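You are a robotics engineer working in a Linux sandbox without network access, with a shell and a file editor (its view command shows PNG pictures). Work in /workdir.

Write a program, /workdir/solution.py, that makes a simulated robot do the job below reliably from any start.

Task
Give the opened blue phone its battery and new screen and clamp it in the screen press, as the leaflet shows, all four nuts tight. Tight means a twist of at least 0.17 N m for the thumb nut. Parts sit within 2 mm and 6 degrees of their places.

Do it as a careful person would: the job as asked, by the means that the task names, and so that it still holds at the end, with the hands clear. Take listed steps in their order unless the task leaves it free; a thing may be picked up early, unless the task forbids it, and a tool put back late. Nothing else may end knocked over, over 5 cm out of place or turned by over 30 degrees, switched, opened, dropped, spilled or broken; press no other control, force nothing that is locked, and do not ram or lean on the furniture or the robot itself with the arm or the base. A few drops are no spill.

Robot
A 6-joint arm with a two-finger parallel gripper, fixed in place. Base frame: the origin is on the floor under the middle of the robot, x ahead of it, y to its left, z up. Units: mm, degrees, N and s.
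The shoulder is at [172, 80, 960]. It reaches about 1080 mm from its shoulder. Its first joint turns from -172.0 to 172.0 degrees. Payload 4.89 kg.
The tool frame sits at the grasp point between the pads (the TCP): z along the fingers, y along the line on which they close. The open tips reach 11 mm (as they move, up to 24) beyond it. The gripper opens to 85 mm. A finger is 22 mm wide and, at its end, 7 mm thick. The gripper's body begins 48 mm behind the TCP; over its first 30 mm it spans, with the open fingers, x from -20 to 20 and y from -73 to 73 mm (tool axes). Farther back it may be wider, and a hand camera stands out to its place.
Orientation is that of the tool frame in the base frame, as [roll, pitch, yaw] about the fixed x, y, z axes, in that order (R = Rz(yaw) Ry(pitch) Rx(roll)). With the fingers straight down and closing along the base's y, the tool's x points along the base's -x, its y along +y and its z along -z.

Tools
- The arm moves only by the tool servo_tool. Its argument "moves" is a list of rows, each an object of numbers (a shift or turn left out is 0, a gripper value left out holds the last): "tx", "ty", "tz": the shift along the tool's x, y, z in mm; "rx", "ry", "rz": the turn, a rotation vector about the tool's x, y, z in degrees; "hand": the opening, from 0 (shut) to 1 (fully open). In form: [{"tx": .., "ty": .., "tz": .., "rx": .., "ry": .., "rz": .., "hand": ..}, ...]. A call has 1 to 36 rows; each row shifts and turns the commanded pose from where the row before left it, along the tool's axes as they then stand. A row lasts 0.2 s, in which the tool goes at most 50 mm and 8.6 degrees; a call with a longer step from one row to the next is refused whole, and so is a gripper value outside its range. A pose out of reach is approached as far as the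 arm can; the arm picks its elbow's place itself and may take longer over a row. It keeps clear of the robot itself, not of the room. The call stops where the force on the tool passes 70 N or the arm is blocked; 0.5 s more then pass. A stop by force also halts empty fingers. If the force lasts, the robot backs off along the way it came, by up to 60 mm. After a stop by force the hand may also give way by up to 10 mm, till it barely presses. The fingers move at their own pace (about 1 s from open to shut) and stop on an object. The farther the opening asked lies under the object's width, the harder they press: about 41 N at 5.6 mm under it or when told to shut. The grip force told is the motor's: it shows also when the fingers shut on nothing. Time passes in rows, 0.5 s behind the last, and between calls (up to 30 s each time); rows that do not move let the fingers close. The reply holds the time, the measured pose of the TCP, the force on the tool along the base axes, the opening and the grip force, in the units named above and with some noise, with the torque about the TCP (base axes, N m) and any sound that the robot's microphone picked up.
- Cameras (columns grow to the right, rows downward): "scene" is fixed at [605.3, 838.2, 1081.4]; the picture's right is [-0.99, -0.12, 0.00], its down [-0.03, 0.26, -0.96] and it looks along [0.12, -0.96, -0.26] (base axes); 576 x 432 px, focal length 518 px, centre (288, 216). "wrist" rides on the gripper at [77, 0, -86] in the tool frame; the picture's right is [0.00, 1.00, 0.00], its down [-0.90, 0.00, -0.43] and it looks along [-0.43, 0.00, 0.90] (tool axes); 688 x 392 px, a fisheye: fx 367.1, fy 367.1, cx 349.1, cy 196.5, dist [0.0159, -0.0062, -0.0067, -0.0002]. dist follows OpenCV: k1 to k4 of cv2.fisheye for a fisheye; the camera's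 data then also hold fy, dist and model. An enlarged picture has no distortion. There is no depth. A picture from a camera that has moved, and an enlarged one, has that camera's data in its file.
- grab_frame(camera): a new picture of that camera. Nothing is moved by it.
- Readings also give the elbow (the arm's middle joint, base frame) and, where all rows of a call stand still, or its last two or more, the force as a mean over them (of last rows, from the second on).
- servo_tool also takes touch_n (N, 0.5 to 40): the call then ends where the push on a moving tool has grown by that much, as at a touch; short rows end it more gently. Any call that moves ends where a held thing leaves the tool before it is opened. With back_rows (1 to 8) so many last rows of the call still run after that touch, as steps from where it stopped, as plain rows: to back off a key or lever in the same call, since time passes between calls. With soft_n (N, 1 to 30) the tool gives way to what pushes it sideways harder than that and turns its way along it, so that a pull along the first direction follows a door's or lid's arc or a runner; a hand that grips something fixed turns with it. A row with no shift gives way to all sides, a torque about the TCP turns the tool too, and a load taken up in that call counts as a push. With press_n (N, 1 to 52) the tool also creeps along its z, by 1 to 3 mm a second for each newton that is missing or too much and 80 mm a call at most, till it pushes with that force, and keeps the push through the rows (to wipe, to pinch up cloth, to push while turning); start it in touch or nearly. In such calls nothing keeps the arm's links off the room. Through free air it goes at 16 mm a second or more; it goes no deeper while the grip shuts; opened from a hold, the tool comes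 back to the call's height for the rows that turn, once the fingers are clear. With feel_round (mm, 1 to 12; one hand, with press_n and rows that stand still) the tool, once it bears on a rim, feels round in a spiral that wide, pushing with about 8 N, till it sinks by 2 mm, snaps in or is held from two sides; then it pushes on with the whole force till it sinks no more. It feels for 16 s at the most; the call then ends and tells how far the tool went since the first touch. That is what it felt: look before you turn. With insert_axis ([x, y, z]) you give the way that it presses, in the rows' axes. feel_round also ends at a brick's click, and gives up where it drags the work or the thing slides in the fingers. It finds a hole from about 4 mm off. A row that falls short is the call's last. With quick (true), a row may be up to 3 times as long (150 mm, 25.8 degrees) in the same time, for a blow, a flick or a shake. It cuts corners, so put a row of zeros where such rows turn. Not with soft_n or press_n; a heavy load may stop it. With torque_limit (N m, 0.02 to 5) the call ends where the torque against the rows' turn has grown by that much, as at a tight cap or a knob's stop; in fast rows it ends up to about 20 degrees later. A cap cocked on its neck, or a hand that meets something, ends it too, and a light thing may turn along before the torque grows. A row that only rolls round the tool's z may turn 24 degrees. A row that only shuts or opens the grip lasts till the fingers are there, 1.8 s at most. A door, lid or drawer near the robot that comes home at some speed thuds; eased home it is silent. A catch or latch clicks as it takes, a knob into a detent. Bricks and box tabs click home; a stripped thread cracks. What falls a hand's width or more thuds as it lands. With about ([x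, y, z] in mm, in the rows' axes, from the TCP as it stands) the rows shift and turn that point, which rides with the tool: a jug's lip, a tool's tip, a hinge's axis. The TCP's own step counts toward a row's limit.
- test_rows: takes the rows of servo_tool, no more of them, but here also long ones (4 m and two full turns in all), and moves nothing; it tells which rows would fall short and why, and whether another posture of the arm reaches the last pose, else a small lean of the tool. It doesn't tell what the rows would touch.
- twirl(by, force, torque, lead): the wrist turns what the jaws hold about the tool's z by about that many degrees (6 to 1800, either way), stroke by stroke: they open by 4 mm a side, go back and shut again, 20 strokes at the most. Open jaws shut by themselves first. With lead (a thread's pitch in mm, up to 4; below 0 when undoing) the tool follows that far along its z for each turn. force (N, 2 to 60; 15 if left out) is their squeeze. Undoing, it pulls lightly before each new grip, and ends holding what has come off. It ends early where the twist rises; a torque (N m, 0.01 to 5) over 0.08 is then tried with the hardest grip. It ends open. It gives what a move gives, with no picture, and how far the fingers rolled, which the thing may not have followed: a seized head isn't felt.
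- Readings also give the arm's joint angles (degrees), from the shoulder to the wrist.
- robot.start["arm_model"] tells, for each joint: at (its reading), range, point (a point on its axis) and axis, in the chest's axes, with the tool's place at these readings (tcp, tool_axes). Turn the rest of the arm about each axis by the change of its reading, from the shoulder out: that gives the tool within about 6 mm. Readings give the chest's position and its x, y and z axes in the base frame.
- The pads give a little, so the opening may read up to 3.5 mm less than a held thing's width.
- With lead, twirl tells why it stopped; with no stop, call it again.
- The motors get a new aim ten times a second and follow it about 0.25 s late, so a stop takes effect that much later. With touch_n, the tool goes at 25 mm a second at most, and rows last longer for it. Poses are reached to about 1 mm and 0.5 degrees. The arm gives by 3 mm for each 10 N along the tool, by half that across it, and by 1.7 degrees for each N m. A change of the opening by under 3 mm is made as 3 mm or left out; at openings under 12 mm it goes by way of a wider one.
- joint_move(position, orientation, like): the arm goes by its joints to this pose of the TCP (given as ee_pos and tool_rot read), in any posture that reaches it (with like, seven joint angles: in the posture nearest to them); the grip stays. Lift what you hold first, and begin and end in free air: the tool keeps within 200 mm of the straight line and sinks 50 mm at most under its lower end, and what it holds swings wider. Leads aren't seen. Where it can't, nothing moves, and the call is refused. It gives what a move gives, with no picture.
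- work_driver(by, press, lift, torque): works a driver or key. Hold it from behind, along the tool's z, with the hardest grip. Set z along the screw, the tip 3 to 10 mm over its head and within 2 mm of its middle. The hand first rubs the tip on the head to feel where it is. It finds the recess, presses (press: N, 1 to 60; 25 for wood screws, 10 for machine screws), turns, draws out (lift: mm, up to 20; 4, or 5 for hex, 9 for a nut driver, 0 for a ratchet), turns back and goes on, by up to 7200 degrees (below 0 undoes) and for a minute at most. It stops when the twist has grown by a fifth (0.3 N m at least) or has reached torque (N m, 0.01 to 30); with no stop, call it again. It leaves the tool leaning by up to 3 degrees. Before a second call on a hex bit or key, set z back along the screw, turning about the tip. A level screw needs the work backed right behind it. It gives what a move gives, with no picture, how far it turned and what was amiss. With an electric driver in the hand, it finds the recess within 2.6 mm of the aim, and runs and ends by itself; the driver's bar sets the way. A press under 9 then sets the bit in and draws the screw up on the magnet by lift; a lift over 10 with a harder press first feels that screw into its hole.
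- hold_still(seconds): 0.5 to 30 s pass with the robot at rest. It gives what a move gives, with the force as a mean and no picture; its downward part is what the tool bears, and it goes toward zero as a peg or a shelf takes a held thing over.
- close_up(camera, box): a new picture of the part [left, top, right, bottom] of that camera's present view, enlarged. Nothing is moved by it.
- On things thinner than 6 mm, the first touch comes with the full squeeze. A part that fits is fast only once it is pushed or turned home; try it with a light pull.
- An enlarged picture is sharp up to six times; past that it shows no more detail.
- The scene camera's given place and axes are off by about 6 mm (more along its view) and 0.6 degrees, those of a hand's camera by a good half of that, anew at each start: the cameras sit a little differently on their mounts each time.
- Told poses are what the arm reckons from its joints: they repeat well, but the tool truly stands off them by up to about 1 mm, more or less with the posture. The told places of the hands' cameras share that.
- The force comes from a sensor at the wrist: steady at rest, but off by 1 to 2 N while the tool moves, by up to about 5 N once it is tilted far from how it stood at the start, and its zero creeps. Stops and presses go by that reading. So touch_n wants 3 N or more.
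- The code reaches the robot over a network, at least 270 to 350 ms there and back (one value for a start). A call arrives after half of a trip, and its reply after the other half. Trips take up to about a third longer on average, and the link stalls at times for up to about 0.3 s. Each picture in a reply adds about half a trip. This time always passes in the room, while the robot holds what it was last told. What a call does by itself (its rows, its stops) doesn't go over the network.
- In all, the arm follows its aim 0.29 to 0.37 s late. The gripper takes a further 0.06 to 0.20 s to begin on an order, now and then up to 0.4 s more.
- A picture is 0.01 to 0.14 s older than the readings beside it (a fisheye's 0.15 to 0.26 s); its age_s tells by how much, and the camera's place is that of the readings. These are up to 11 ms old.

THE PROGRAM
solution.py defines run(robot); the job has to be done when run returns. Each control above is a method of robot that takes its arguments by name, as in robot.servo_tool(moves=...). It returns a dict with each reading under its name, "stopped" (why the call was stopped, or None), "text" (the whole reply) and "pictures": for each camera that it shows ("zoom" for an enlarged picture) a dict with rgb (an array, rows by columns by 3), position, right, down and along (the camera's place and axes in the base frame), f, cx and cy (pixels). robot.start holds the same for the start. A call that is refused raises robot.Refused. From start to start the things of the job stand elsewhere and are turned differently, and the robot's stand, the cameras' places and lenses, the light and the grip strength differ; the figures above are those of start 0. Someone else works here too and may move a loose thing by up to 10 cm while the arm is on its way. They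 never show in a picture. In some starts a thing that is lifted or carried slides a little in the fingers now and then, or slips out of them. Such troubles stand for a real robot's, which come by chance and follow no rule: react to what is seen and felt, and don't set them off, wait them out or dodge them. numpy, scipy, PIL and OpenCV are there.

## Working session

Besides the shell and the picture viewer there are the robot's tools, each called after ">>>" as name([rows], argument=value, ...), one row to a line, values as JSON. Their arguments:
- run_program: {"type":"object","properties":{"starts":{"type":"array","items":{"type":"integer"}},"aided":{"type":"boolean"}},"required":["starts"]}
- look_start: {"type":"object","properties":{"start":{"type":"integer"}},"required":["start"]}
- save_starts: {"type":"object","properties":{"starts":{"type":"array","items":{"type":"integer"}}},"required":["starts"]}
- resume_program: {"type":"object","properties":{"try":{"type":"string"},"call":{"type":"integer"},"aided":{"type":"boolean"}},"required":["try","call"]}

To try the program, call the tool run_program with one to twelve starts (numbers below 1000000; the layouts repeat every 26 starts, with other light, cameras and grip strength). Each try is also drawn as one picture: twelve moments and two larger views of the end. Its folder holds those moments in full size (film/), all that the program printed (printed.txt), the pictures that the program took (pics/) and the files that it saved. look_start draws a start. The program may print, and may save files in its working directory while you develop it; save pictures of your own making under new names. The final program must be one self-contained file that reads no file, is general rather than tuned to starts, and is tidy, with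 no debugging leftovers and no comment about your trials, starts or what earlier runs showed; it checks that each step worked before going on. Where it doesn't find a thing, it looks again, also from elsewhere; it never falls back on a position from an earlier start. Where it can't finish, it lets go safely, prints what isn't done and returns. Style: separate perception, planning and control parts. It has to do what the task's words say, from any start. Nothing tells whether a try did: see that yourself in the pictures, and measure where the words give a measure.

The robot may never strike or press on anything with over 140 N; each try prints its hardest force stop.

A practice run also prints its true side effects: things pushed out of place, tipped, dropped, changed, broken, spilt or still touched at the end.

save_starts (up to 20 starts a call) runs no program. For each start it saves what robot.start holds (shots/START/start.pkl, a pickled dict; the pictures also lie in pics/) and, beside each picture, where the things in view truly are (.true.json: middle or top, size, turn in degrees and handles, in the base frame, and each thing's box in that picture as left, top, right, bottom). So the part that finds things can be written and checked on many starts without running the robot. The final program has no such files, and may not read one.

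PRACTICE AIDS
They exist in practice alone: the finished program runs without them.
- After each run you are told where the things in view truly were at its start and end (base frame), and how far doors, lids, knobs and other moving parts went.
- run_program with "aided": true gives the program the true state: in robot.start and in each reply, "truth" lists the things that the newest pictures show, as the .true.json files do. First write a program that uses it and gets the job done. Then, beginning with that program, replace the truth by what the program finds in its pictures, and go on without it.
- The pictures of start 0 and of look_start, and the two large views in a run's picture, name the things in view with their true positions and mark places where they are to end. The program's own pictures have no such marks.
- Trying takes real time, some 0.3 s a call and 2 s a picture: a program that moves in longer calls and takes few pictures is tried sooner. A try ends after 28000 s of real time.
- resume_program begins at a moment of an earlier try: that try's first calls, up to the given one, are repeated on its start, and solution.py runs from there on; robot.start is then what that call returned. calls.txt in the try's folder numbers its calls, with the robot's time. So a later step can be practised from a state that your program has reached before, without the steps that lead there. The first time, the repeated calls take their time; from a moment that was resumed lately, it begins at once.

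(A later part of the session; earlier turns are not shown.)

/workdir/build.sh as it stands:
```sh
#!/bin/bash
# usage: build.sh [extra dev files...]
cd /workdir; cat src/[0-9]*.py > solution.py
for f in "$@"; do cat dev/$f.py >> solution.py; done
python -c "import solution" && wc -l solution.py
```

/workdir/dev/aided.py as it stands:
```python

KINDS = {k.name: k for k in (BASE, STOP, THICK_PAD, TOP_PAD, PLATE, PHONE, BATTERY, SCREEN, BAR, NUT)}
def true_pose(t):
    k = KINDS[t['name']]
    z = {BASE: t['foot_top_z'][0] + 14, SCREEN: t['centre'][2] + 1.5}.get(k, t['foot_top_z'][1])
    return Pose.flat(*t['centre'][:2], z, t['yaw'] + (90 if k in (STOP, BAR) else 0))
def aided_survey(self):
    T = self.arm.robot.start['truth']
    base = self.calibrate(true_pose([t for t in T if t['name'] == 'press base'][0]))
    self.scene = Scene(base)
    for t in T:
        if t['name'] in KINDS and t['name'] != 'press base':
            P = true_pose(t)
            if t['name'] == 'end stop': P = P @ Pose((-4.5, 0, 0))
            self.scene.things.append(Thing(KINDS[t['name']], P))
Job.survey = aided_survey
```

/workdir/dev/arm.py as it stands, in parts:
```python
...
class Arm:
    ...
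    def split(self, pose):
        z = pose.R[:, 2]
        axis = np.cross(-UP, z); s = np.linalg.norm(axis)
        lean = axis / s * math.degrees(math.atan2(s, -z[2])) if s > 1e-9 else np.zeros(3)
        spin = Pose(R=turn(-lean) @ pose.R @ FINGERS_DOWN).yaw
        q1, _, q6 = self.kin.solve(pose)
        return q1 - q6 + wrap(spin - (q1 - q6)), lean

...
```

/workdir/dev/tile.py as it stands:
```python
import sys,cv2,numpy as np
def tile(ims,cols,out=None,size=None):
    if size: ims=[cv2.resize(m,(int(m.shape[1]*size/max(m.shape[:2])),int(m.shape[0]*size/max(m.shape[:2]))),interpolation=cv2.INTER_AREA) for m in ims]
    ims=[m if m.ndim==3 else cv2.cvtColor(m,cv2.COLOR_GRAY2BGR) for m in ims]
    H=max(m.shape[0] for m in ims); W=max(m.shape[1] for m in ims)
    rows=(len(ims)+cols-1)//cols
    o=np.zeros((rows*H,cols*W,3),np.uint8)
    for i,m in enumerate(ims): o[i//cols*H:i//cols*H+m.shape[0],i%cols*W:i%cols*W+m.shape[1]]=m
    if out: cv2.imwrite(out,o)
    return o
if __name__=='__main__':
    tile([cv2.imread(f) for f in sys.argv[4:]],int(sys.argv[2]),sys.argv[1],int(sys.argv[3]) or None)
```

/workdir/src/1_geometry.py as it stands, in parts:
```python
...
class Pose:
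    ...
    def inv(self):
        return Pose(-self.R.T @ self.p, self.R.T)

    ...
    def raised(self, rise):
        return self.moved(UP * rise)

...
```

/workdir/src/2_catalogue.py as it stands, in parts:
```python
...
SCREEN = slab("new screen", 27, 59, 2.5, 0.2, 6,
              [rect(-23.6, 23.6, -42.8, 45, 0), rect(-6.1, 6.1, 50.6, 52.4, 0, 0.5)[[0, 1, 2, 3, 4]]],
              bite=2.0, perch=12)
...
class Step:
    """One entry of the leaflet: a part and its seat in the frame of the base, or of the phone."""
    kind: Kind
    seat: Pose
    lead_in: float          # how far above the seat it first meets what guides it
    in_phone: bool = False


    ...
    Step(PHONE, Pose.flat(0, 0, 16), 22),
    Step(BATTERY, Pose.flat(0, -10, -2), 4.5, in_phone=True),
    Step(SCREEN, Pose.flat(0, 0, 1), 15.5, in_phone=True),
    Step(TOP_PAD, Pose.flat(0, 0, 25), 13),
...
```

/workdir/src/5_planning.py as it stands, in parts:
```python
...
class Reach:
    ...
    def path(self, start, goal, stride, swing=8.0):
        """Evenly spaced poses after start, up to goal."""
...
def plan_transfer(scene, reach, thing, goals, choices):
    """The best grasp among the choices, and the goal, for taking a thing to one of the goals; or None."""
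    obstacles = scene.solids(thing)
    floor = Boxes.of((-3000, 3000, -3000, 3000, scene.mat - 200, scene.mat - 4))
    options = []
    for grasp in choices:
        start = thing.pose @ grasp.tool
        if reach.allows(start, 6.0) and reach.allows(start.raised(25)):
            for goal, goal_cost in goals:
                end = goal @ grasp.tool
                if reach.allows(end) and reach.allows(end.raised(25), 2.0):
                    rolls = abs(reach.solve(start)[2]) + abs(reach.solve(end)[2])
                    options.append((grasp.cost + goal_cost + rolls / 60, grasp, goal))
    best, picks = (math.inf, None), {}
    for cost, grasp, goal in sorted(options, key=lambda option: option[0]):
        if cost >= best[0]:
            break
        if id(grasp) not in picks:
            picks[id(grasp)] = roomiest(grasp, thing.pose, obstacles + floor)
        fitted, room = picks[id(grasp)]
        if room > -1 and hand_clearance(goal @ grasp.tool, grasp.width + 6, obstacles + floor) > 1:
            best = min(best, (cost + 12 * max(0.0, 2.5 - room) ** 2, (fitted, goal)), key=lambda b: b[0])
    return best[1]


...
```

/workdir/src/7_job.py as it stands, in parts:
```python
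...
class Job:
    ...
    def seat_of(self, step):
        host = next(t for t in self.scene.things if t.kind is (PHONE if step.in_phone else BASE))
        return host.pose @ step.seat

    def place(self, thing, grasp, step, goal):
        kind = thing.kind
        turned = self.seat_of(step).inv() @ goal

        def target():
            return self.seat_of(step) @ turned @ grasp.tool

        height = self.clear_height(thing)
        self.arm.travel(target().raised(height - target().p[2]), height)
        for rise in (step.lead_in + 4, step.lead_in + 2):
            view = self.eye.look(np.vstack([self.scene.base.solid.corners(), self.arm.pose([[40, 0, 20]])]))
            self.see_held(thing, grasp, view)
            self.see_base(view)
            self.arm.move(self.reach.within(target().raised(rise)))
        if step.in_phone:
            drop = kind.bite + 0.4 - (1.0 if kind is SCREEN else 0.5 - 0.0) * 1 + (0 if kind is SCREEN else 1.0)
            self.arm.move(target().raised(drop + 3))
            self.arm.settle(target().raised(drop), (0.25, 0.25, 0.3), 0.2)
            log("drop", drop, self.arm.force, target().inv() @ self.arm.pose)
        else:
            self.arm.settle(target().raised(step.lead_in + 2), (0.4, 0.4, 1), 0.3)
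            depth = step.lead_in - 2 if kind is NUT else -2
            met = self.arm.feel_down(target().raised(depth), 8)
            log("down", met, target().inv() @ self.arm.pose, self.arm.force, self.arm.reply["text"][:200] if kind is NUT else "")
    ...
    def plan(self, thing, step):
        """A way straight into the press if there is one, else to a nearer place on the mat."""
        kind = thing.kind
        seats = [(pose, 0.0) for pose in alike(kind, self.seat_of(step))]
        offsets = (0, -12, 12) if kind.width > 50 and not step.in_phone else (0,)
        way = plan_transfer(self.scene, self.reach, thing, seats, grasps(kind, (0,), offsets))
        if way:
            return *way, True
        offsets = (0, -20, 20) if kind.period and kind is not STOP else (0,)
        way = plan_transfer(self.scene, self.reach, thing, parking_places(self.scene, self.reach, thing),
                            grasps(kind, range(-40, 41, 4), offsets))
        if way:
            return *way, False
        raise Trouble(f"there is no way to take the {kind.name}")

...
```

>>> run_program(starts=[0], aided=true)

```text
start 0: the program crashed; ended at 36 s after 16 calls; force stops 0; side effects: sp stop0 is still touched; picture: runs/013_start0/film.png
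truly, at the start (base frame, mm): press base middle [818.0, -50.0, 775.0], turned -95.0 degrees; end stop middle [840.0, -169.0, 757.0], turned 169.0 degrees; end stop middle [926.0, -177.0, 757.0], turned -101.0 degrees; thick pad middle [873.0, 68.0, 746.0], turned 86.0 degrees; top pad middle [683.0, 99.0, 746.0], turned -101.0 degrees; opened phone middle [907.0, 158.0, 746.0], turned -94.0 degrees; flat battery middle [682.0, 290.0, 756.0], turned -91.0 degrees; new screen middle [680.0, 204.0, 755.0], turned -91.0 degrees; press plate middle [889.0, 268.0, 746.0], turned -129.0 degrees; clamp bar middle [841.0, -306.0, 747.0], turned -65.0 degrees; clamp bar middle [907.0, -288.0, 747.0], turned 103.0 degrees; thumb nut middle [629.0, -313.0, 749.0], turned 128.0 degrees; thumb nut middle [731.0, -285.0, 749.0], turned 32.0 degrees; thumb nut middle [687.0, -125.0, 749.0], turned 155.0 degrees; thumb nut middle [749.0, -213.0, 749.0], turned -145.0 degrees; zoom lens middle [690.0, -554.0, 789.0], turned -90.0 degrees
truly, at the end (base frame, mm): press base middle [818.0, -50.0, 775.0], turned -95.0 degrees; end stop middle [841.0, -169.0, 757.0], turned 169.0 degrees; end stop middle [926.0, -177.0, 757.0], turned -101.0 degrees; thick pad middle [873.0, 68.0, 746.0], turned 86.0 degrees; top pad middle [683.0, 99.0, 746.0], turned -101.0 degrees; opened phone middle [907.0, 158.0, 746.0], turned -94.0 degrees; flat battery middle [682.0, 290.0, 756.0], turned -91.0 degrees; new screen middle [680.0, 204.0, 755.0], turned -91.0 degrees; press plate middle [889.0, 268.0, 746.0], turned -129.0 degrees; clamp bar middle [841.0, -306.0, 747.0], turned -65.0 degrees; clamp bar middle [907.0, -288.0, 747.0], turned 103.0 degrees; thumb nut middle [629.0, -313.0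, 749.0], turned 128.0 degrees; thumb nut middle [731.0, -285.0, 749.0], turned 32.0 degrees; thumb nut middle [687.0, -125.0, 749.0], turned 155.0 degrees; thumb nut middle [749.0, -213.0, 749.0], turned -145.0 degrees; leaflet middle [1130.0, -9.0, 875.0], turned -90.0 degrees
[23s] calibrated <817.56 -49.83 755.92 r -0.0 -0.0 yaw -94.53> 0.9 [ 77.84  -1.6  -83.73]
[29s] v6 see end stop <841.27 -164.32 771.68 r -0.0 -0.0 yaw -101.08> 0.37 <-0.33 0.35 -0.32 r 0.0 0.0 yaw -0.08>
[29s] plan end stop True (89.99999999999999, array([0., 0., 0.])) 8 0 <748.18 -44.33 785.92 r 0.0 0.0 yaw -4.53>
[32s] v7 see end stop <841.19 -164.52 771.71 r -0.0 -0.0 yaw -101.12> 0.38 <0.21 -0.04 0.04 r 0.0 0.0 yaw -0.04>
Traceback (most recent call last):
  File "solution.py", line 955, in run
    Job(robot).run()
    ~~~~~~~~~~~~~~^^
  File "solution.py", line 950, in run
    self.fit_part(step)
    ~~~~~~~~~~~~~^^^^^^
  File "solution.py", line 942, in fit_part
    self.pick(thing, grasp)
    ~~~~~~~~~^^^^^^^^^^^^^^
  File "solution.py", line 862, in pick
    raise Trouble(f"the fingers met something on the way down to the {kind.name}")
<run_path>.Trouble: the fingers met something on the way down to the end stop
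```

```bash
cd /workdir; wc -l src/*; cat > dev/show.py <<'E'
import sys,glob,cv2; sys.path.insert(0,'/workdir/dev')
from tile import tile
d=sorted(glob.glob(f'/workdir/runs/{sys.argv[1]}'))[-1]; cols=int(sys.argv[2]); size=int(sys.argv[3])
ns=[]
for a in sys.argv[4:]:
    ns+=list(range(int(a.split('-')[0]),int(a.split('-')[-1])+1))
import pickle,os
def get(n):
    f=f'{d}/v{n:03d}.jpg'
    return cv2.imread(f) if os.path.exists(f) else cv2.imdecode(pickle.load(open(f[:-3]+'pkl','rb'))['jpg'],1)
tile([get(n) for n in ns],cols,'/tmp/a.png',size or None)
E
python dev/show.py '013*' 2 0 6 7
```

```text
  147 src/1_geometry.py
  149 src/2_catalogue.py
  174 src/3_perception.py
  190 src/5_planning.py
  127 src/6_control.py
  168 src/7_job.py
  955 total
```

View /tmp/a.png

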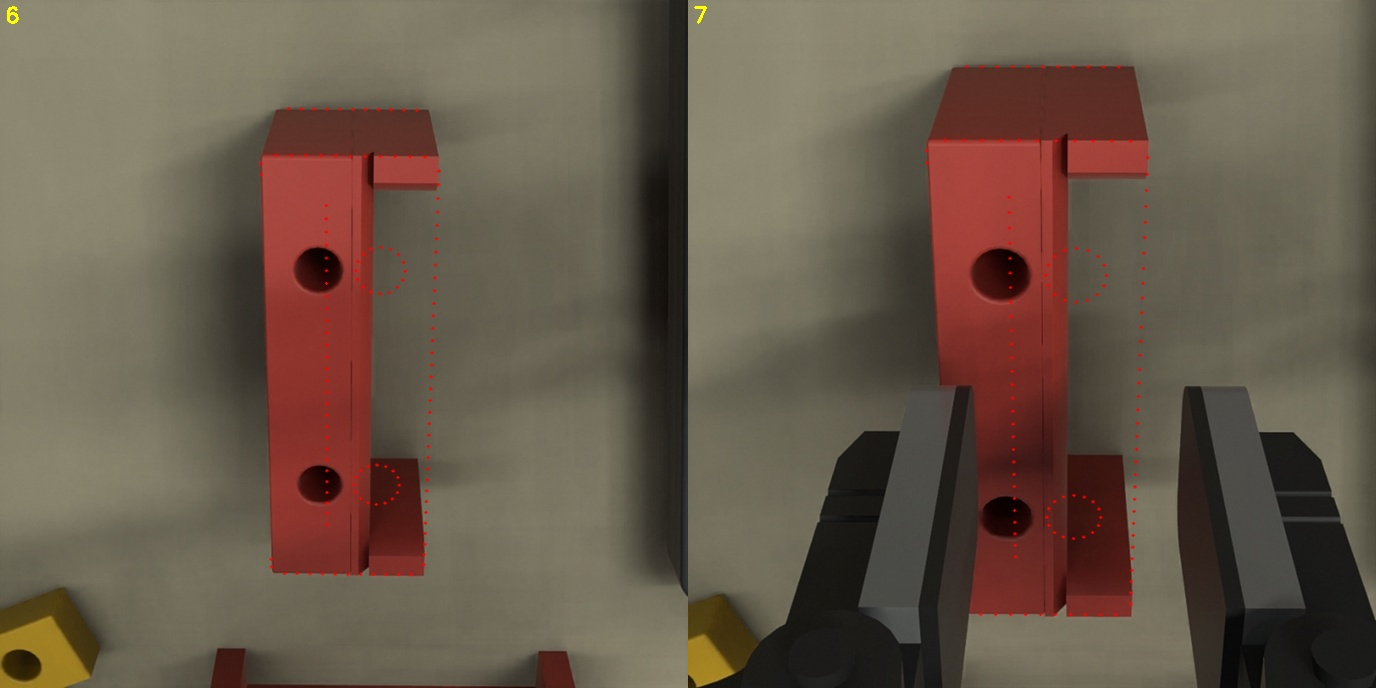

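```bash
cd /workdir; sed -i "s/(90 if k in (STOP, BAR) else 0)/(-90 if k in (STOP, BAR) else 0)/" dev/aided.py; cat >> dev/debug.py <<'E'
import sys
sys.stdout = open('log.txt', 'w')
_run = run
def run(robot):
    try: _run(robot)
    except Exception:
        import traceback; traceback.print_exc(file=sys.stdout); sys.stdout.flush(); print('CRASH', traceback.format_exc()[-300:], file=sys.stderr)
E
sed -i 's/python -c "import solution"/python -m py_compile solution.py/' build.sh; ./build.sh debug aided
```

```text
1007 solution.py
```

>>> run_program(starts=[0], aided=true)

```text
start 0: the program ran to its end; ended at 282 s after 154 calls; force stops 0; side effects: none; picture: runs/014_start0/film.png
truly, at the start (base frame, mm): press base middle [818.0, -50.0, 775.0], turned -95.0 degrees; end stop middle [840.0, -169.0, 757.0], turned 169.0 degrees; end stop middle [926.0, -177.0, 757.0], turned -101.0 degrees; thick pad middle [873.0, 68.0, 746.0], turned 86.0 degrees; top pad middle [683.0, 99.0, 746.0], turned -101.0 degrees; opened phone middle [907.0, 158.0, 746.0], turned -94.0 degrees; flat battery middle [682.0, 290.0, 756.0], turned -91.0 degrees; new screen middle [680.0, 204.0, 755.0], turned -91.0 degrees; press plate middle [889.0, 268.0, 746.0], turned -129.0 degrees; clamp bar middle [841.0, -306.0, 747.0], turned -65.0 degrees; clamp bar middle [907.0, -288.0, 747.0], turned 103.0 degrees; thumb nut middle [629.0, -313.0, 749.0], turned 128.0 degrees; thumb nut middle [731.0, -285.0, 749.0], turned 32.0 degrees; thumb nut middle [687.0, -125.0, 749.0], turned 155.0 degrees; thumb nut middle [749.0, -213.0, 749.0], turned -145.0 degrees; zoom lens middle [690.0, -554.0, 789.0], turned -90.0 degrees
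truly, at the end (base frame, mm): press base middle [818.0, -50.0, 775.0], turned -95.0 degrees; end stop middle [753.0, -45.0, 771.0], turned 85.0 degrees; end stop middle [883.0, -56.0, 771.0], turned -95.0 degrees; thick pad middle [817.0, -51.0, 760.0], turned 85.0 degrees; top pad middle [683.0, 99.0, 746.0], turned -101.0 degrees; opened phone middle [818.0, -50.0, 768.0], turned -95.0 degrees; flat battery middle [687.0, 262.0, 754.0], turned -92.0 degrees; new screen middle [679.0, 194.0, 755.0], turned -92.0 degrees; press plate middle [889.0, 268.0, 746.0], turned -129.0 degrees; clamp bar middle [841.0, -306.0, 747.0], turned -65.0 degrees; clamp bar middle [907.0, -288.0, 747.0], turned 103.0 degrees; thumb nut middle [629.0, -313.0, 749.0], turned 128.0 degrees; thumb nut middle [687.0, -125.0, 749.0], turned 155.0 degrees; thumb nut middle [749.0, -213.0, 749.0], turned -145.0 degrees; parts board middle [680.0, 232.0, 748.0], turned -92.0 degrees; burnt heater middle [895.0, 385.0, 780.0], turned -90.0 degrees
CRASH e "solution.py", line 940, in fit_part
    grasp, goal, direct = self.plan(thing, step)
                          ~~~~~~~~~^^^^^^^^^^^^^
  File "solution.py", line 934, in plan
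    raise Trouble(f"there is no way to take the {kind.name}")
<run_path>.Trouble: there is no way to take the flat battery
```

```bash
cd /workdir; cut -c1-260 $(ls -d runs/*|tail -1)/log.txt | head -150
```

```text
[23s] calibrated <817.55 -49.83 755.77 r -0.0 -0.0 yaw -94.57> 0.9 [ 77.86  -1.51 -83.55]
[29s] v6 see end stop <839.43 -173.30 771.59 r 0.0 0.0 yaw 78.93> 0.94 <0.17 -0.26 -0.41 r 0.0 0.0 yaw -0.07>
[29s] plan end stop True (-89.99999999999999, array([0., 0., 0.])) 8 0 <748.18 -44.28 785.77 r 0.0 0.0 yaw -4.57>
[32s] v7 see end stop <839.28 -173.22 771.60 r 0.0 0.0 yaw 78.97> 0.93 <0.05 0.16 0.01 r 0.0 0.0 yaw 0.04>
[39s] gripped 16.0 24.5 [0.1 0.2 0. ]
[43s] v8 see end stop <748.73 -44.17 847.22 r -0.3 -0.0 yaw -4.47> 0.9 <-0.08 -0.10 0.02 r -0.1 0.0 yaw 0.10>
[43s] v8 see press base <817.67 -49.77 756.15 r -0.0 -0.0 yaw -94.54> 0.86 <-0.07 0.11 0.37 r 0.0 0.0 yaw 0.03>
[46s] v9 see end stop <748.17 -44.30 801.36 r -0.2 -0.0 yaw -4.37> 0.9 <0.03 0.07 0.04 r 0.1 -0.0 yaw 0.07>
[46s] v9 see press base <817.71 -49.62 755.57 r -0.0 -0.0 yaw -94.52> 0.89 <-0.15 0.03 -0.58 r 0.0 0.0 yaw 0.02>
[50s] down False <-0.15 -0.25 0.01 r -0.0 0.0 yaw 0.31> [-0.8 -0.1  4.3] 
[56s] v10 see press base <817.76 -49.48 755.86 r -0.0 -0.0 yaw -94.55> 0.9 <-0.15 0.03 0.29 r 0.0 0.0 yaw -0.03>
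[56s] v10 see end stop <748.26 -44.03 785.81 r 0.0 0.0 yaw -4.73> 0.86 <-0.11 -0.09 -0.05 r 0.0 0.0 yaw -0.18>
[56s] placed end stop <-0.11 -0.09 -0.05 r 0.0 0.0 yaw -0.18> 0.86
[60s] v11 see end stop <930.28 -177.78 771.55 r 0.0 0.0 yaw 169.03> 0.93 <0.15 -0.05 -0.45 r 0.0 0.0 yaw 0.03>
[60s] plan end stop True (89.99999999999999, array([0., 0., 0.])) 8 0 <887.14 -55.00 785.86 r 0.0 0.0 yaw 175.45>
[62s] v12 see end stop <930.30 -177.97 771.55 r 0.0 0.0 yaw 168.97> 0.94 <-0.06 0.18 -0.00 r 0.0 0.0 yaw -0.06>
[69s] gripped 16.0 24.6 [-0.1  0.2  0.1]
[72s] v13 see end stop <886.85 -55.07 847.31 r -0.4 0.0 yaw 175.67> 0.92 <0.11 -0.00 -0.05 r -0.0 -0.0 yaw 0.08>
[72s] v13 see press base <817.44 -50.26 755.68 r -0.0 -0.0 yaw -94.60> 0.88 <0.81 -0.25 -0.18 r 0.0 0.0 yaw -0.05>
[74s] v14 see end stop <886.41 -56.46 801.89 r -0.3 0.0 yaw 175.69> 0.91 <0.03 -0.01 -0.02 r -0.0 -0.0 yaw 0.03>
[74s] v14 see press base <817.50 -50.44 755.88 r -0.0 -0.0 yaw -94.59> 0.92 <0.17 0.07 0.20 r 0.0 0.0 yaw 0.01>
[81s] down False <-0.13 0.32 0.19 r 0.1 0.0 yaw 0.11> [-0.7  0.2  3. ] 
[86s] v15 see press base <817.63 -50.39 756.02 r -0.0 -0.0 yaw -94.54> 0.93 <-0.06 0.13 0.15 r 0.0 0.0 yaw 0.04>
[86s] v15 see end stop <887.19 -56.14 785.99 r 0.0 0.0 yaw 175.44> 0.93 <-0.20 0.22 -0.04 r 0.0 0.0 yaw -0.02>
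[86s] placed end stop <-0.20 0.22 -0.04 r 0.0 0.0 yaw -0.02> 0.93
[91s] v16 see thick pad <872.66 67.94 750.24 r 0.0 0.0 yaw 86.36> 0.99 <-0.09 0.33 0.24 r 0.0 0.0 yaw 0.36>
[91s] plan thick pad True (-89.99999999999999, array([0., 0., 0.])) 6 1.5 <817.63 -50.39 764.02 r 0.0 0.0 yaw 85.46>
[93s] v17 see thick pad <872.64 67.94 750.02 r 0.0 0.0 yaw 86.35> 0.98 <0.01 0.02 -0.22 r 0.0 0.0 yaw -0.00>
[99s] gripped 56.2 17.1 [1.  0.1 2.5]
[102s] v18 see thick pad <817.82 -50.00 828.40 r 0.3 0.3 yaw 85.52> 0.53 <0.08 0.05 -0.02 r 0.2 0.0 yaw 0.04>
[102s] v18 see press base <817.42 -50.16 756.03 r -0.0 -0.0 yaw -94.57> 0.97 <-0.21 -0.23 0.00 r 0.0 0.0 yaw -0.03>
[104s] v19 see thick pad <816.93 -49.52 797.99 r 0.2 -0.0 yaw 85.52> 0.6 <0.36 0.03 -0.21 r 0.1 -0.0 yaw -0.00>
[104s] v19 see press base <817.29 -49.88 755.79 r -0.0 -0.0 yaw -94.57> 0.96 <-0.27 -0.15 -0.24 r 0.0 0.0 yaw 0.01>
[110s] down False <0.12 -0.29 -0.10 r -0.0 0.2 yaw -0.10> [-0.8 -0.3  2.7] 
[116s] v20 see press base <817.26 -49.98 755.99 r -0.0 -0.0 yaw -94.56> 0.94 <0.11 -0.03 0.21 r 0.0 0.0 yaw 0.01>
[116s] v20 see thick pad <817.74 -50.43 763.52 r 0.0 0.0 yaw 85.63> 0.79 <-0.41 -0.52 -0.48 r 0.0 0.0 yaw 0.19>
[116s] placed thick pad <-0.41 -0.52 -0.48 r 0.0 0.0 yaw 0.19> 0.79
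[119s] v21 see opened phone <906.81 158.38 750.37 r -0.0 -0.0 yaw -93.77> 0.92 <-0.37 -0.22 0.37 r 0.0 0.0 yaw 0.23>
[119s] plan opened phone True (89.99999999999999, array([0., 0., 0.])) 6 0 <817.26 -49.98 771.99 r -0.0 -0.0 yaw -94.56>
[121s] v22 see opened phone <906.71 158.55 750.34 r -0.0 -0.0 yaw -93.79> 0.93 <-0.16 -0.10 -0.03 r 0.0 0.0 yaw -0.02>
[129s] gripped 57.8 26.6 [-0.9  0.2  3.2]
[132s] v23 see opened phone <816.92 -50.23 828.75 r -0.2 0.4 yaw -94.54> 0.94 <0.02 -0.16 0.21 r -0.2 0.0 yaw -0.07>
[132s] v23 see press base <817.28 -50.16 755.90 r -0.0 -0.0 yaw -94.57> 0.97 <0.18 0.04 -0.09 r 0.0 0.0 yaw -0.02>
[134s] v24 see opened phone <817.10 -50.15 797.87 r -0.1 -0.4 yaw -94.56> 0.94 <0.02 -0.03 0.13 r 0.1 -0.0 yaw -0.02>
[134s] v24 see press base <817.43 -50.06 755.94 r -0.0 -0.0 yaw -94.56> 0.96 <-0.11 0.15 0.04 r 0.0 0.0 yaw 0.01>
[140s] down False <-0.02 0.09 -0.63 r -0.1 -0.1 yaw 0.02> [-1.4  0.7  6.1] 
[146s] v25 see press base <817.43 -50.06 755.87 r -0.0 -0.0 yaw -94.57> 0.94 <-0.00 -0.01 -0.07 r 0.0 0.0 yaw -0.01>
[146s] v25 see opened phone <817.95 -50.02 772.38 r -0.0 -0.0 yaw -94.59> 0.92 <-0.08 0.52 0.51 r 0.0 0.0 yaw -0.02>
[146s] placed opened phone <-0.08 0.52 0.51 r 0.0 0.0 yaw -0.02> 0.92
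[151s] v26 see flat battery <681.62 290.66 758.01 r -0.0 -0.0 yaw -90.65> 0.94 <-0.65 -0.40 0.01 r 0.0 0.0 yaw 0.35>
[151s] plan flat battery False (89.99999999999999, array([0., 0., 0.])) 8 0 <678.44 282.62 745.77 r -0.0 -0.0 yaw -91.15>
[155s] v27 see flat battery <681.54 290.50 758.25 r -0.0 -0.0 yaw -90.62> 0.89 <0.16 -0.08 0.24 r 0.0 0.0 yaw 0.02>
[161s] gripped 36.1 24.3 [-0.5  0.   3. ]
[169s] v28 see flat battery <677.29 283.52 745.98 r -0.0 -0.0 yaw -93.53> 0.35 <-0.88 -1.17 0.21 r 0.0 0.0 yaw -2.38>
[169s] plan flat battery False (89.99999999999999, array([0., 0., 0.])) 8 0 <680.35 278.40 745.77 r -0.0 -0.0 yaw -94.03>
[173s] v29 see flat battery <677.83 283.12 746.11 r -0.0 -0.0 yaw -94.96> 0.23 <0.37 0.56 0.12 r 0.0 0.0 yaw -1.43>
[204s] gripped 35.7 23.5 [-2.2  2.2  9.1]
[213s] v30 see flat battery <677.36 278.70 748.11 r -0.0 -0.0 yaw -93.92> 0.47 <-0.09 -3.01 2.34 r 0.0 0.0 yaw 0.11>
[213s] plan flat battery False (89.99999999999999, array([0., 0., 0.])) 8 0 <682.15 274.36 745.77 r -0.0 -0.0 yaw -94.42>
[216s] v31 see flat battery <677.10 278.13 748.09 r -0.0 -0.0 yaw -93.95> 0.29 <0.58 -0.22 -0.02 r 0.0 0.0 yaw -0.03>
[236s] gripped 36.1 23.6 [-0.9 -0.6  5.1]
[245s] v32 see flat battery <682.64 274.64 747.99 r -0.0 -0.0 yaw -93.85> 0.49 <-0.32 0.46 2.22 r 0.0 0.0 yaw 0.58>
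[245s] plan flat battery False (89.99999999999999, array([0., 0., 0.])) 8 0 <684.50 268.98 745.77 r -0.0 -0.0 yaw -94.35>
[248s] v33 see flat battery <682.55 274.31 748.05 r -0.0 -0.0 yaw -93.85> 0.29 <0.33 -0.07 0.06 r 0.0 0.0 yaw -0.01>
[273s] gripped 36.1 23.1 [-1.   0.4  5.3]
[281s] v34 see flat battery <690.54 262.04 745.81 r -0.0 -0.0 yaw -92.88> 0.52 <6.45 6.55 0.03 r 0.0 0.0 yaw 1.47>
Traceback (most recent call last):
  File "solution.py", line 989, in run
    try: _run(robot)
         ~~~~^^^^^^^
  File "solution.py", line 955, in run
    Job(robot).run()
    ~~~~~~~~~~~~~~^^
  File "solution.py", line 950, in run
    self.fit_part(step)
    ~~~~~~~~~~~~~^^^^^^
  File "solution.py", line 940, in fit_part
    grasp, goal, direct = self.plan(thing, step)
                          ~~~~~~~~~^^^^^^^^^^^^^
  File "solution.py", line 934, in plan
    raise Trouble(f"there is no way to take the {kind.name}")
<run_path>.Trouble: there is no way to take the flat battery
```

```bash
cd /workdir; python - <<'E'
import re
def sub(f,a,b):
    s=open(f).read(); assert a in s,(f,a); open(f,'w').write(s.replace(a,b,1))
sub('src/2_catalogue.py',"""    in_phone: bool = False
""","""    drop: float = 0.0       # how far above a seat in the phone it is let go, for the fingers' sake
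""")
sub('src/2_catalogue.py',"4.5, in_phone=True","4.5, drop=3.8")
sub('src/2_catalogue.py',"15.5, in_phone=True","15.5, drop=1.5")
sub('src/5_planning.py',"obstacles + floor) > 1:","obstacles + floor) > 0:")
s=open('src/7_job.py').read().replace('step.in_phone','step.drop'); open('src/7_job.py','w').write(s)
sub('src/7_job.py',"drop = kind.bite + 0.4 - (1.0 if kind is SCREEN else 0.5 - 0.0) * 1 + (0 if kind is SCREEN else 1.0)","drop = step.drop")
sub('src/7_job.py',"seats = [(pose, 0.0)","seats = [(pose.raised(step.drop), 0.0)")
sub('src/7_job.py',"turned = self.seat_of(step).inv() @ goal","turned = self.seat_of(step).inv() @ goal.raised(-step.drop)")
E
cat > dev/ed.py <<'E'
def sub(f,a,b):
    f='/workdir/src/'+f if '/' not in f else f
    s=open(f).read(); assert s.count(a)>=1,(f,a); open(f,'w').write(s.replace(a,b,1))
E
./build.sh debug aided
```

```text
1007 solution.py
```

>>> run_program(starts=[0], aided=true)

```text
start 0: the program ran to its end; ended at 635 s after 256 calls; force stops 1, the hardest at 70 N; side effects: sp bar1 is still touched; sp nut0 is still touched; picture: runs/015_start0/film.png
truly, at the start (base frame, mm): press base middle [818.0, -50.0, 775.0], turned -95.0 degrees; end stop middle [840.0, -169.0, 757.0], turned 169.0 degrees; end stop middle [926.0, -177.0, 757.0], turned -101.0 degrees; thick pad middle [873.0, 68.0, 746.0], turned 86.0 degrees; top pad middle [683.0, 99.0, 746.0], turned -101.0 degrees; opened phone middle [907.0, 158.0, 746.0], turned -94.0 degrees; flat battery middle [682.0, 290.0, 756.0], turned -91.0 degrees; new screen middle [680.0, 204.0, 755.0], turned -91.0 degrees; press plate middle [889.0, 268.0, 746.0], turned -129.0 degrees; clamp bar middle [841.0, -306.0, 747.0], turned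 -65.0 degrees; clamp bar middle [907.0, -288.0, 747.0], turned 103.0 degrees; thumb nut middle [629.0, -313.0, 749.0], turned 128.0 degrees; thumb nut middle [731.0, -285.0, 749.0], turned 32.0 degrees; thumb nut middle [687.0, -125.0, 749.0], turned 155.0 degrees; thumb nut middle [749.0, -213.0, 749.0], turned -145.0 degrees; zoom lens middle [690.0, -554.0, 789.0], turned -90.0 degrees
truly, at the end (base frame, mm): press base middle [818.0, -50.0, 775.0], turned -95.0 degrees; end stop middle [753.0, -45.0, 771.0], turned 85.0 degrees; end stop middle [883.0, -55.0, 771.0], turned -95.0 degrees; thick pad middle [818.0, -50.0, 760.0], turned 85.0 degrees; top pad middle [817.0, -50.0, 777.0], turned -95.0 degrees; opened phone middle [818.0, -50.0, 768.0], turned -95.0 degrees; press plate middle [817.0, -50.0, 785.0], turned -95.0 degrees; clamp bar middle [850.0, -54.0, 800.0], turned -95.0 degrees; clamp bar middle [785.0, -47.0, 796.0], turned 85.0 degrees; thumb nut middle [801.0, -8.0, 807.0], turned 113.0 degrees; thumb nut middle [731.0, -285.0, 749.0], turned 32.0 degrees; thumb nut middle [846.0, -98.0, 804.0], turned -163.0 degrees; thumb nut middle [749.0, -213.0, 749.0], turned -145.0 degrees; parts board middle [681.0, 242.0, 748.0], turned -91.0 degrees; leaflet middle [1130.0, -9.0, 875.0], turned -90.0 degrees; burnt heater middle [895.0, 385.0, 780.0], turned -90.0 degrees
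CRASH ^
  File "solution.py", line 715, in move
    raise Trouble(f"the arm stopped on its way ({stopped})")
<run_path>.Trouble: the arm stopped on its way (stopped in row 3: the force on the tool passed its limit at 70 N (the readings are from after the stop); the commanded pose is now the measured one)
```

```bash
cd /workdir; cut -c1-260 $(ls -d runs/*|tail -1)/log.txt | sed -n '46,$p' | grep -v 'see press base' | grep -Ev '^(elbow|chest|joint|tool_rot|clock|mean)' | head -130
```

```text
[140s] down False <-0.06 0.56 -0.48 r 0.0 -0.1 yaw 0.10> [-1.9  0.1  6.1] 
[146s] v25 see opened phone <817.86 -49.80 772.65 r -0.0 -0.0 yaw -94.60> 0.92 <-0.29 0.48 0.52 r 0.0 0.0 yaw -0.04>
[146s] placed opened phone <-0.29 0.48 0.52 r 0.0 0.0 yaw -0.04> 0.92
[150s] v26 see flat battery <681.54 290.44 757.90 r -0.0 -0.0 yaw -90.64> 0.94 <-0.43 -0.46 -0.10 r 0.0 0.0 yaw 0.36>
[150s] plan flat battery True (89.99999999999999, array([0., 0., 0.])) 8 0 <807.89 -49.00 774.45 r -0.0 -0.0 yaw -94.60>
[152s] v27 see flat battery <681.60 290.39 758.30 r -0.0 -0.0 yaw -90.60> 0.86 <0.05 0.05 0.40 r 0.0 0.0 yaw 0.04>
[164s] gripped 36.1 23.6 [-0.5 -0.1 -0.1]
[168s] v28 see flat battery <808.37 -48.94 822.60 r 0.1 -0.2 yaw -94.17> 0.97 <-0.06 -0.02 0.10 r 0.2 -0.0 yaw 0.18>
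[171s] v29 see flat battery <808.14 -49.01 779.56 r 0.1 -0.3 yaw -94.63> 0.93 <-0.02 -0.03 0.06 r 0.0 -0.0 yaw 0.05>
[185s] drop 3.8 [-0.2  0.1 -0.2] <-0.22 -0.13 -3.78 r 0.4 0.0 yaw -0.03>
[191s] v30 see flat battery <808.07 -49.31 770.81 r -0.0 -0.0 yaw -94.65> 0.98 <0.17 0.13 0.23 r 0.0 0.0 yaw -0.03>
[191s] placed flat battery <0.17 0.13 0.23 r 0.0 0.0 yaw -0.03> 0.98
[195s] v31 see new screen <680.56 204.49 756.04 r -0.0 -0.0 yaw -90.67> 0.99 <-0.50 0.55 -0.46 r 0.0 0.0 yaw 0.33>
[195s] plan new screen True (89.99999999999999, array([0., 0., 0.])) 8 0 <817.92 -49.94 775.08 r -0.0 -0.0 yaw -94.62>
[197s] v32 see new screen <680.28 204.55 756.21 r -0.0 -0.0 yaw -90.66> 0.96 <-0.06 -0.28 0.17 r 0.0 0.0 yaw 0.01>
[202s] gripped 53.6 25.5 [-0.5  0.1  1.2]
[206s] v33 see new screen <817.49 -49.55 825.53 r 0.0 -0.3 yaw -94.38> 0.96 <0.05 0.02 0.22 r -0.1 0.0 yaw 0.08>
[208s] v34 see new screen <817.63 -49.86 793.31 r 0.3 -0.3 yaw -94.41> 0.95 <-0.01 0.14 0.08 r 0.2 0.1 yaw 0.00>
[216s] drop 1.5 [-0.2  0.   0.3] <-0.13 -0.15 -1.68 r -0.3 0.2 yaw -0.17>
[221s] v35 see new screen <818.43 -50.02 773.05 r -0.0 -0.0 yaw -94.70> 0.92 <0.07 0.59 -0.75 r 0.0 0.0 yaw -0.09>
[221s] placed new screen <0.07 0.59 -0.75 r 0.0 0.0 yaw -0.09> 0.92
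[224s] v36 see top pad <683.44 99.28 749.51 r -0.0 -0.0 yaw -100.87> 0.91 <-0.36 0.38 -0.49 r 0.0 0.0 yaw 0.13>
[224s] plan top pad True (89.99999999999999, array([0., 0., 0.])) 8 0 <817.35 -50.16 781.27 r -0.0 -0.0 yaw -94.57>
[226s] v37 see top pad <683.78 99.10 749.75 r -0.0 -0.0 yaw -100.87> 0.76 <0.11 0.36 0.24 r 0.0 0.0 yaw 0.00>
[232s] gripped 56.2 17.0 [-0.3 -0.2  0.3]
[236s] v38 see top pad <817.50 -50.87 828.92 r 1.3 -1.2 yaw -94.96> 0.58 <0.02 0.40 -0.43 r 1.5 -0.0 yaw 0.05>
[238s] v39 see top pad <817.45 -50.79 798.69 r 0.2 -0.5 yaw -94.56> 0.61 <-0.02 0.02 -0.23 r 0.4 -0.0 yaw 0.02>
[243s] down True <-0.57 -0.33 -3.34 r -0.1 0.3 yaw -0.03> [ 0.  -0.1 -0.2] 
[248s] v40 see top pad <817.54 -50.40 781.63 r -0.0 -0.0 yaw -94.60> 0.99 <0.33 -0.09 0.44 r 0.0 0.0 yaw -0.05>
[248s] placed top pad <0.33 -0.09 0.44 r 0.0 0.0 yaw -0.05> 0.99
[252s] v41 see press plate <889.64 268.14 749.15 r -0.0 -0.0 yaw -128.65> 0.97 <-0.51 0.41 -0.85 r 0.0 0.0 yaw 0.35>
[252s] plan press plate True (89.99999999999999, array([0., 0., 0.])) 8 0 <817.65 -50.07 789.18 r -0.0 -0.0 yaw -94.55>
[254s] v42 see press plate <890.03 267.93 749.59 r -0.0 -0.0 yaw -128.62> 0.86 <-0.08 0.43 0.44 r 0.0 0.0 yaw 0.03>
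[260s] gripped 58.1 31.4 [-1.4 -0.1  4.5]
[264s] v43 see press plate <818.37 -49.84 829.44 r -0.5 0.4 yaw -94.52> 0.76 <-0.04 -0.17 0.25 r -0.4 0.0 yaw -0.00>
[266s] v44 see press plate <817.80 -50.06 798.76 r 0.3 -0.4 yaw -94.58> 0.81 <0.05 -0.08 0.33 r 0.4 -0.0 yaw -0.08>
[272s] down False <-0.81 0.36 -0.06 r 0.1 -0.0 yaw 0.03> [-1.   0.2  3.4] 
[278s] v45 see press plate <817.35 -49.87 789.80 r -0.0 -0.0 yaw -94.63> 0.98 <-0.01 -0.07 0.51 r 0.0 0.0 yaw -0.07>
[278s] placed press plate <-0.01 -0.07 0.51 r 0.0 0.0 yaw -0.07> 0.98
[281s] v46 see clamp bar <840.69 -306.16 751.81 r -0.0 -0.0 yaw -154.78> 0.96 <0.35 0.01 -0.19 r 0.0 0.0 yaw 0.22>
[281s] plan clamp bar True (89.99999999999999, array([0., 0., 0.])) 8 0 <849.32 -52.43 799.29 r 0.0 0.0 yaw 175.44>
[284s] v47 see clamp bar <840.63 -305.80 751.94 r -0.0 -0.0 yaw -154.78> 0.95 <-0.11 -0.35 0.13 r 0.0 0.0 yaw -0.01>
[294s] gripped 16.0 25.0 [-0.6  0.   0.8]
[298s] v48 see clamp bar <849.46 -52.07 827.88 r 0.0 0.1 yaw 175.82> 0.95 <0.06 0.20 0.04 r 0.1 -0.0 yaw 0.20>
[300s] v49 see clamp bar <849.48 -52.95 823.30 r -0.0 0.2 yaw 175.37> 0.95 <-0.02 -0.03 0.03 r 0.0 0.0 yaw 0.05>
[311s] down True <0.18 -0.37 -2.77 r -0.0 -0.2 yaw 0.15> [-0.8  0.6  1.5] 
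[316s] v50 see clamp bar <849.16 -53.75 799.91 r 0.0 0.0 yaw 175.40> 0.85 <0.57 0.53 1.31 r 0.0 0.0 yaw -0.04>
[316s] placed clamp bar <0.57 0.53 1.31 r 0.0 0.0 yaw -0.04> 0.85
[320s] v51 see clamp bar <906.59 -288.04 751.95 r 0.0 0.0 yaw 12.78> 0.96 <-0.41 0.05 -0.05 r 0.0 0.0 yaw -0.22>
[320s] plan clamp bar True (-89.99999999999999, array([0., 0., 0.])) 8 0 <785.98 -48.18 798.60 r 0.0 0.0 yaw -4.56>
[323s] v52 see clamp bar <906.60 -288.09 751.90 r 0.0 0.0 yaw 12.80> 0.96 <0.00 -0.06 -0.05 r 0.0 0.0 yaw 0.02>
[329s] gripped 16.0 24.0 [-0.4  0.4  0.8]
[333s] v53 see clamp bar <786.70 -48.39 827.36 r -0.3 -0.1 yaw -4.35> 0.94 <-0.03 0.19 0.06 r -0.2 -0.0 yaw 0.21>
[335s] v54 see clamp bar <785.39 -48.24 822.40 r 0.1 -0.1 yaw -4.32> 0.94 <0.01 0.01 0.04 r -0.1 -0.0 yaw 0.05>
[365s] down False <0.43 0.12 0.05 r -0.3 -0.1 yaw -0.14> [-1.  -0.3  5.3] 
[371s] v55 see clamp bar <785.87 -47.50 799.42 r 0.0 0.0 yaw -4.64> 0.94 <0.03 -0.16 0.70 r 0.0 0.0 yaw -0.13>
[371s] placed clamp bar <0.03 -0.16 0.70 r 0.0 0.0 yaw -0.13> 0.94
[375s] v56 see thumb nut <687.03 -125.11 756.10 r 0.0 0.0 yaw 155.00> 0.8 <-0.07 0.09 0.10 r 0.0 0.0 yaw -0.00>
[375s] plan thumb nut True (180.0, array([0., 0., 0.])) 8 0 <845.80 -97.28 812.56 r 0.0 0.0 yaw 175.34>
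[378s] v57 see thumb nut <687.22 -125.06 756.15 r 0.0 0.0 yaw 155.00> 0.76 <-0.16 -0.13 0.05 r 0.0 0.0 yaw -0.00>
[384s] gripped 23.9 23.9 [-0.4  0.2  0.9]
[387s] v58 see thumb nut <845.88 -96.72 830.75 r -0.1 0.1 yaw 175.13> 0.77 <0.11 -0.01 -0.00 r 0.0 0.0 yaw 0.00>
[389s] v59 see thumb nut <845.90 -96.82 824.63 r -0.1 0.1 yaw 175.12> 0.78 <-0.02 -0.00 -0.02 r 0.0 0.1 yaw 0.00>
[418s] down False <-0.79 -0.59 -11.43 r 0.0 -0.3 yaw 1.80> [ 4.1 -2.9  8.5] clock: 418.0
ee_pos: [845.1, -97.1, 832.9]
contact_force: [4.1, -2.9, 8.5]
ft_torque: [-0.19, -0.2, 0.0]
grip_width: 23.9
gripper_force: 24.5
[484s] None clock: 483.9
ee_pos: [844.7, -97.6, 830.3]
contact_force: [-0.7, 0.3, 0.6]
ft_torque: [-0.07, -0.13, 0.0]
grip_width: 35.7
gripper_force: 0.1
fingers rolled: 1060.0
strokes: 7 <-0.46 -1.11 -9.11 r 0.2 0.1 yaw 160.57>
[547s] None clock: 546.9
ee_pos: [846.6, -97.5, 829.3]
contact_force: [-1.4, 0.9, 0.3]
ft_torque: [-0.14, -0.21, 0.02]
grip_width: 35.7
gripper_force: 0.1
fingers rolled: 900.0
strokes: 6 <-2.25 -0.89 -8.23 r -0.2 0.1 yaw 160.78>
[611s] None clock: 610.6
ee_pos: [844.7, -97.6, 829.3]
contact_force: [-1.0, 0.5, 0.3]
ft_torque: [-0.11, -0.16, 0.01]
grip_width: 35.7
gripper_force: 0.0
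fingers rolled: 900.0
strokes: 6 <-0.46 -1.11 -8.22 r 0.5 -0.8 yaw 160.67>
[614s] v60 see thumb nut <846.33 -95.97 799.61 r 0.0 0.0 yaw 173.29> 0.32 <0.21 0.38 0.10 r 0.0 0.0 yaw -4.25>
[614s] placed thumb nut <0.21 0.38 0.10 r 0.0 0.0 yaw -4.25> 0.32
[620s] v61 see thumb nut <628.88 -312.85 756.12 r 0.0 0.0 yaw 128.00> 0.82 <0.19 0.00 0.12 r 0.0 0.0 yaw -0.00>
[620s] plan thumb nut True (-165.0, array([0., 0., 0.])) 8 0 <794.83 -3.99 799.48 r 0.0 0.0 yaw 142.68>
[623s] v62 see thumb nut <628.92 -312.80 756.15 r 0.0 0.0 yaw 128.00> 0.76 <0.02 -0.06 0.03 r 0.0 0.0 yaw -0.00>
[628s] gripped 23.2 23.0 [-1.2  0.6  0.6]
[633s] v63 see thumb nut <794.03 -3.78 823.15 r -0.1 -0.2 yaw 137.34> 0.76 <-0.15 -0.00 -0.00 r -0.0 0.1 yaw -0.00>
Traceback (most recent call last):
  File "solution.py", line 989, in run
    try: _run(robot)
         ~~~~^^^^^^^
  File "solution.py", line 955, in run
    Job(robot).run()
    ~~~~~~~~~~~~~~^^
  File "solution.py", line 950, in run
    self.fit_part(step)
    ~~~~~~~~~~~~~^^^^^^
  File "solution.py", line 944, in fit_part
    return self.place(thing, grasp, step, goal)
           ~~~~~~~~~~^^^^^^^^^^^^^^^^^^^^^^^^^^
  File "solution.py", line 894, in place
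    self.arm.move(self.reach.within(target().raised(rise)))
    ~~~~~~~~~~~~~^^^^^^^^^^^^^^^^^^^^^^^^^^^^^^^^^^^^^^^^^^
  File "solution.py", line 715, in move
    raise Trouble(f"the arm stopped on its way ({stopped})")
<run_path>.Trouble: the arm stopped on its way (stopped in row 3: the force on the tool passed its limit at 70 N (the readings are from after the stop); the commanded pose is now the measured one)
```

```bash
cd /workdir; python dev/show.py '015*' 3 600 49 50 55 59 60 63; ls -la --time-style=full-iso runs/015_start0/v0{01,10,20,30,40,45,50,55,59,60,63}.pkl | awk '{print $7,$9}'; grep -n twirl runs/015_start0/calls.txt; sed -n 215,240p runs/015_start0/calls.txt
```

```text
15:38:28.686133509 runs/015_start0/v001.pkl
15:39:16.718962675 runs/015_start0/v010.pkl
15:40:33.393684787 runs/015_start0/v020.pkl
15:41:44.340331862 runs/015_start0/v030.pkl
15:42:48.646874887 runs/015_start0/v040.pkl
15:43:23.126930019 runs/015_start0/v045.pkl
15:44:04.611504841 runs/015_start0/v050.pkl
15:45:00.875005434 runs/015_start0/v055.pkl
15:45:19.606762612 runs/015_start0/v059.pkl
15:51:52.581852490 runs/015_start0/v060.pkl
15:52:24.306765350 runs/015_start0/v063.pkl
241:241 483.9 s twirl
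242:242 546.9 s twirl
243:243 610.6 s twirl
215 375.6 s close_up
216 377.5 s servo_tool
217 377.9 s close_up
218 379.5 s servo_tool
219 381.7 s servo_tool
220 384.0 s servo_tool
221 387.2 s servo_tool
222 387.5 s close_up
223 389.2 s servo_tool
224 389.6 s close_up
225 391.3 s servo_tool
226 393.1 s servo_tool
227 394.9 s servo_tool
228 396.7 s servo_tool
229 398.5 s servo_tool
230 400.3 s servo_tool
231 402.1 s servo_tool
232 403.9 s servo_tool
233 405.7 s servo_tool
234 407.5 s servo_tool
235 409.3 s servo_tool
236 411.1 s servo_tool
237 413.0 s servo_tool
238 414.8 s servo_tool
239 416.6 s servo_tool
240 418.0 s servo_tool
```

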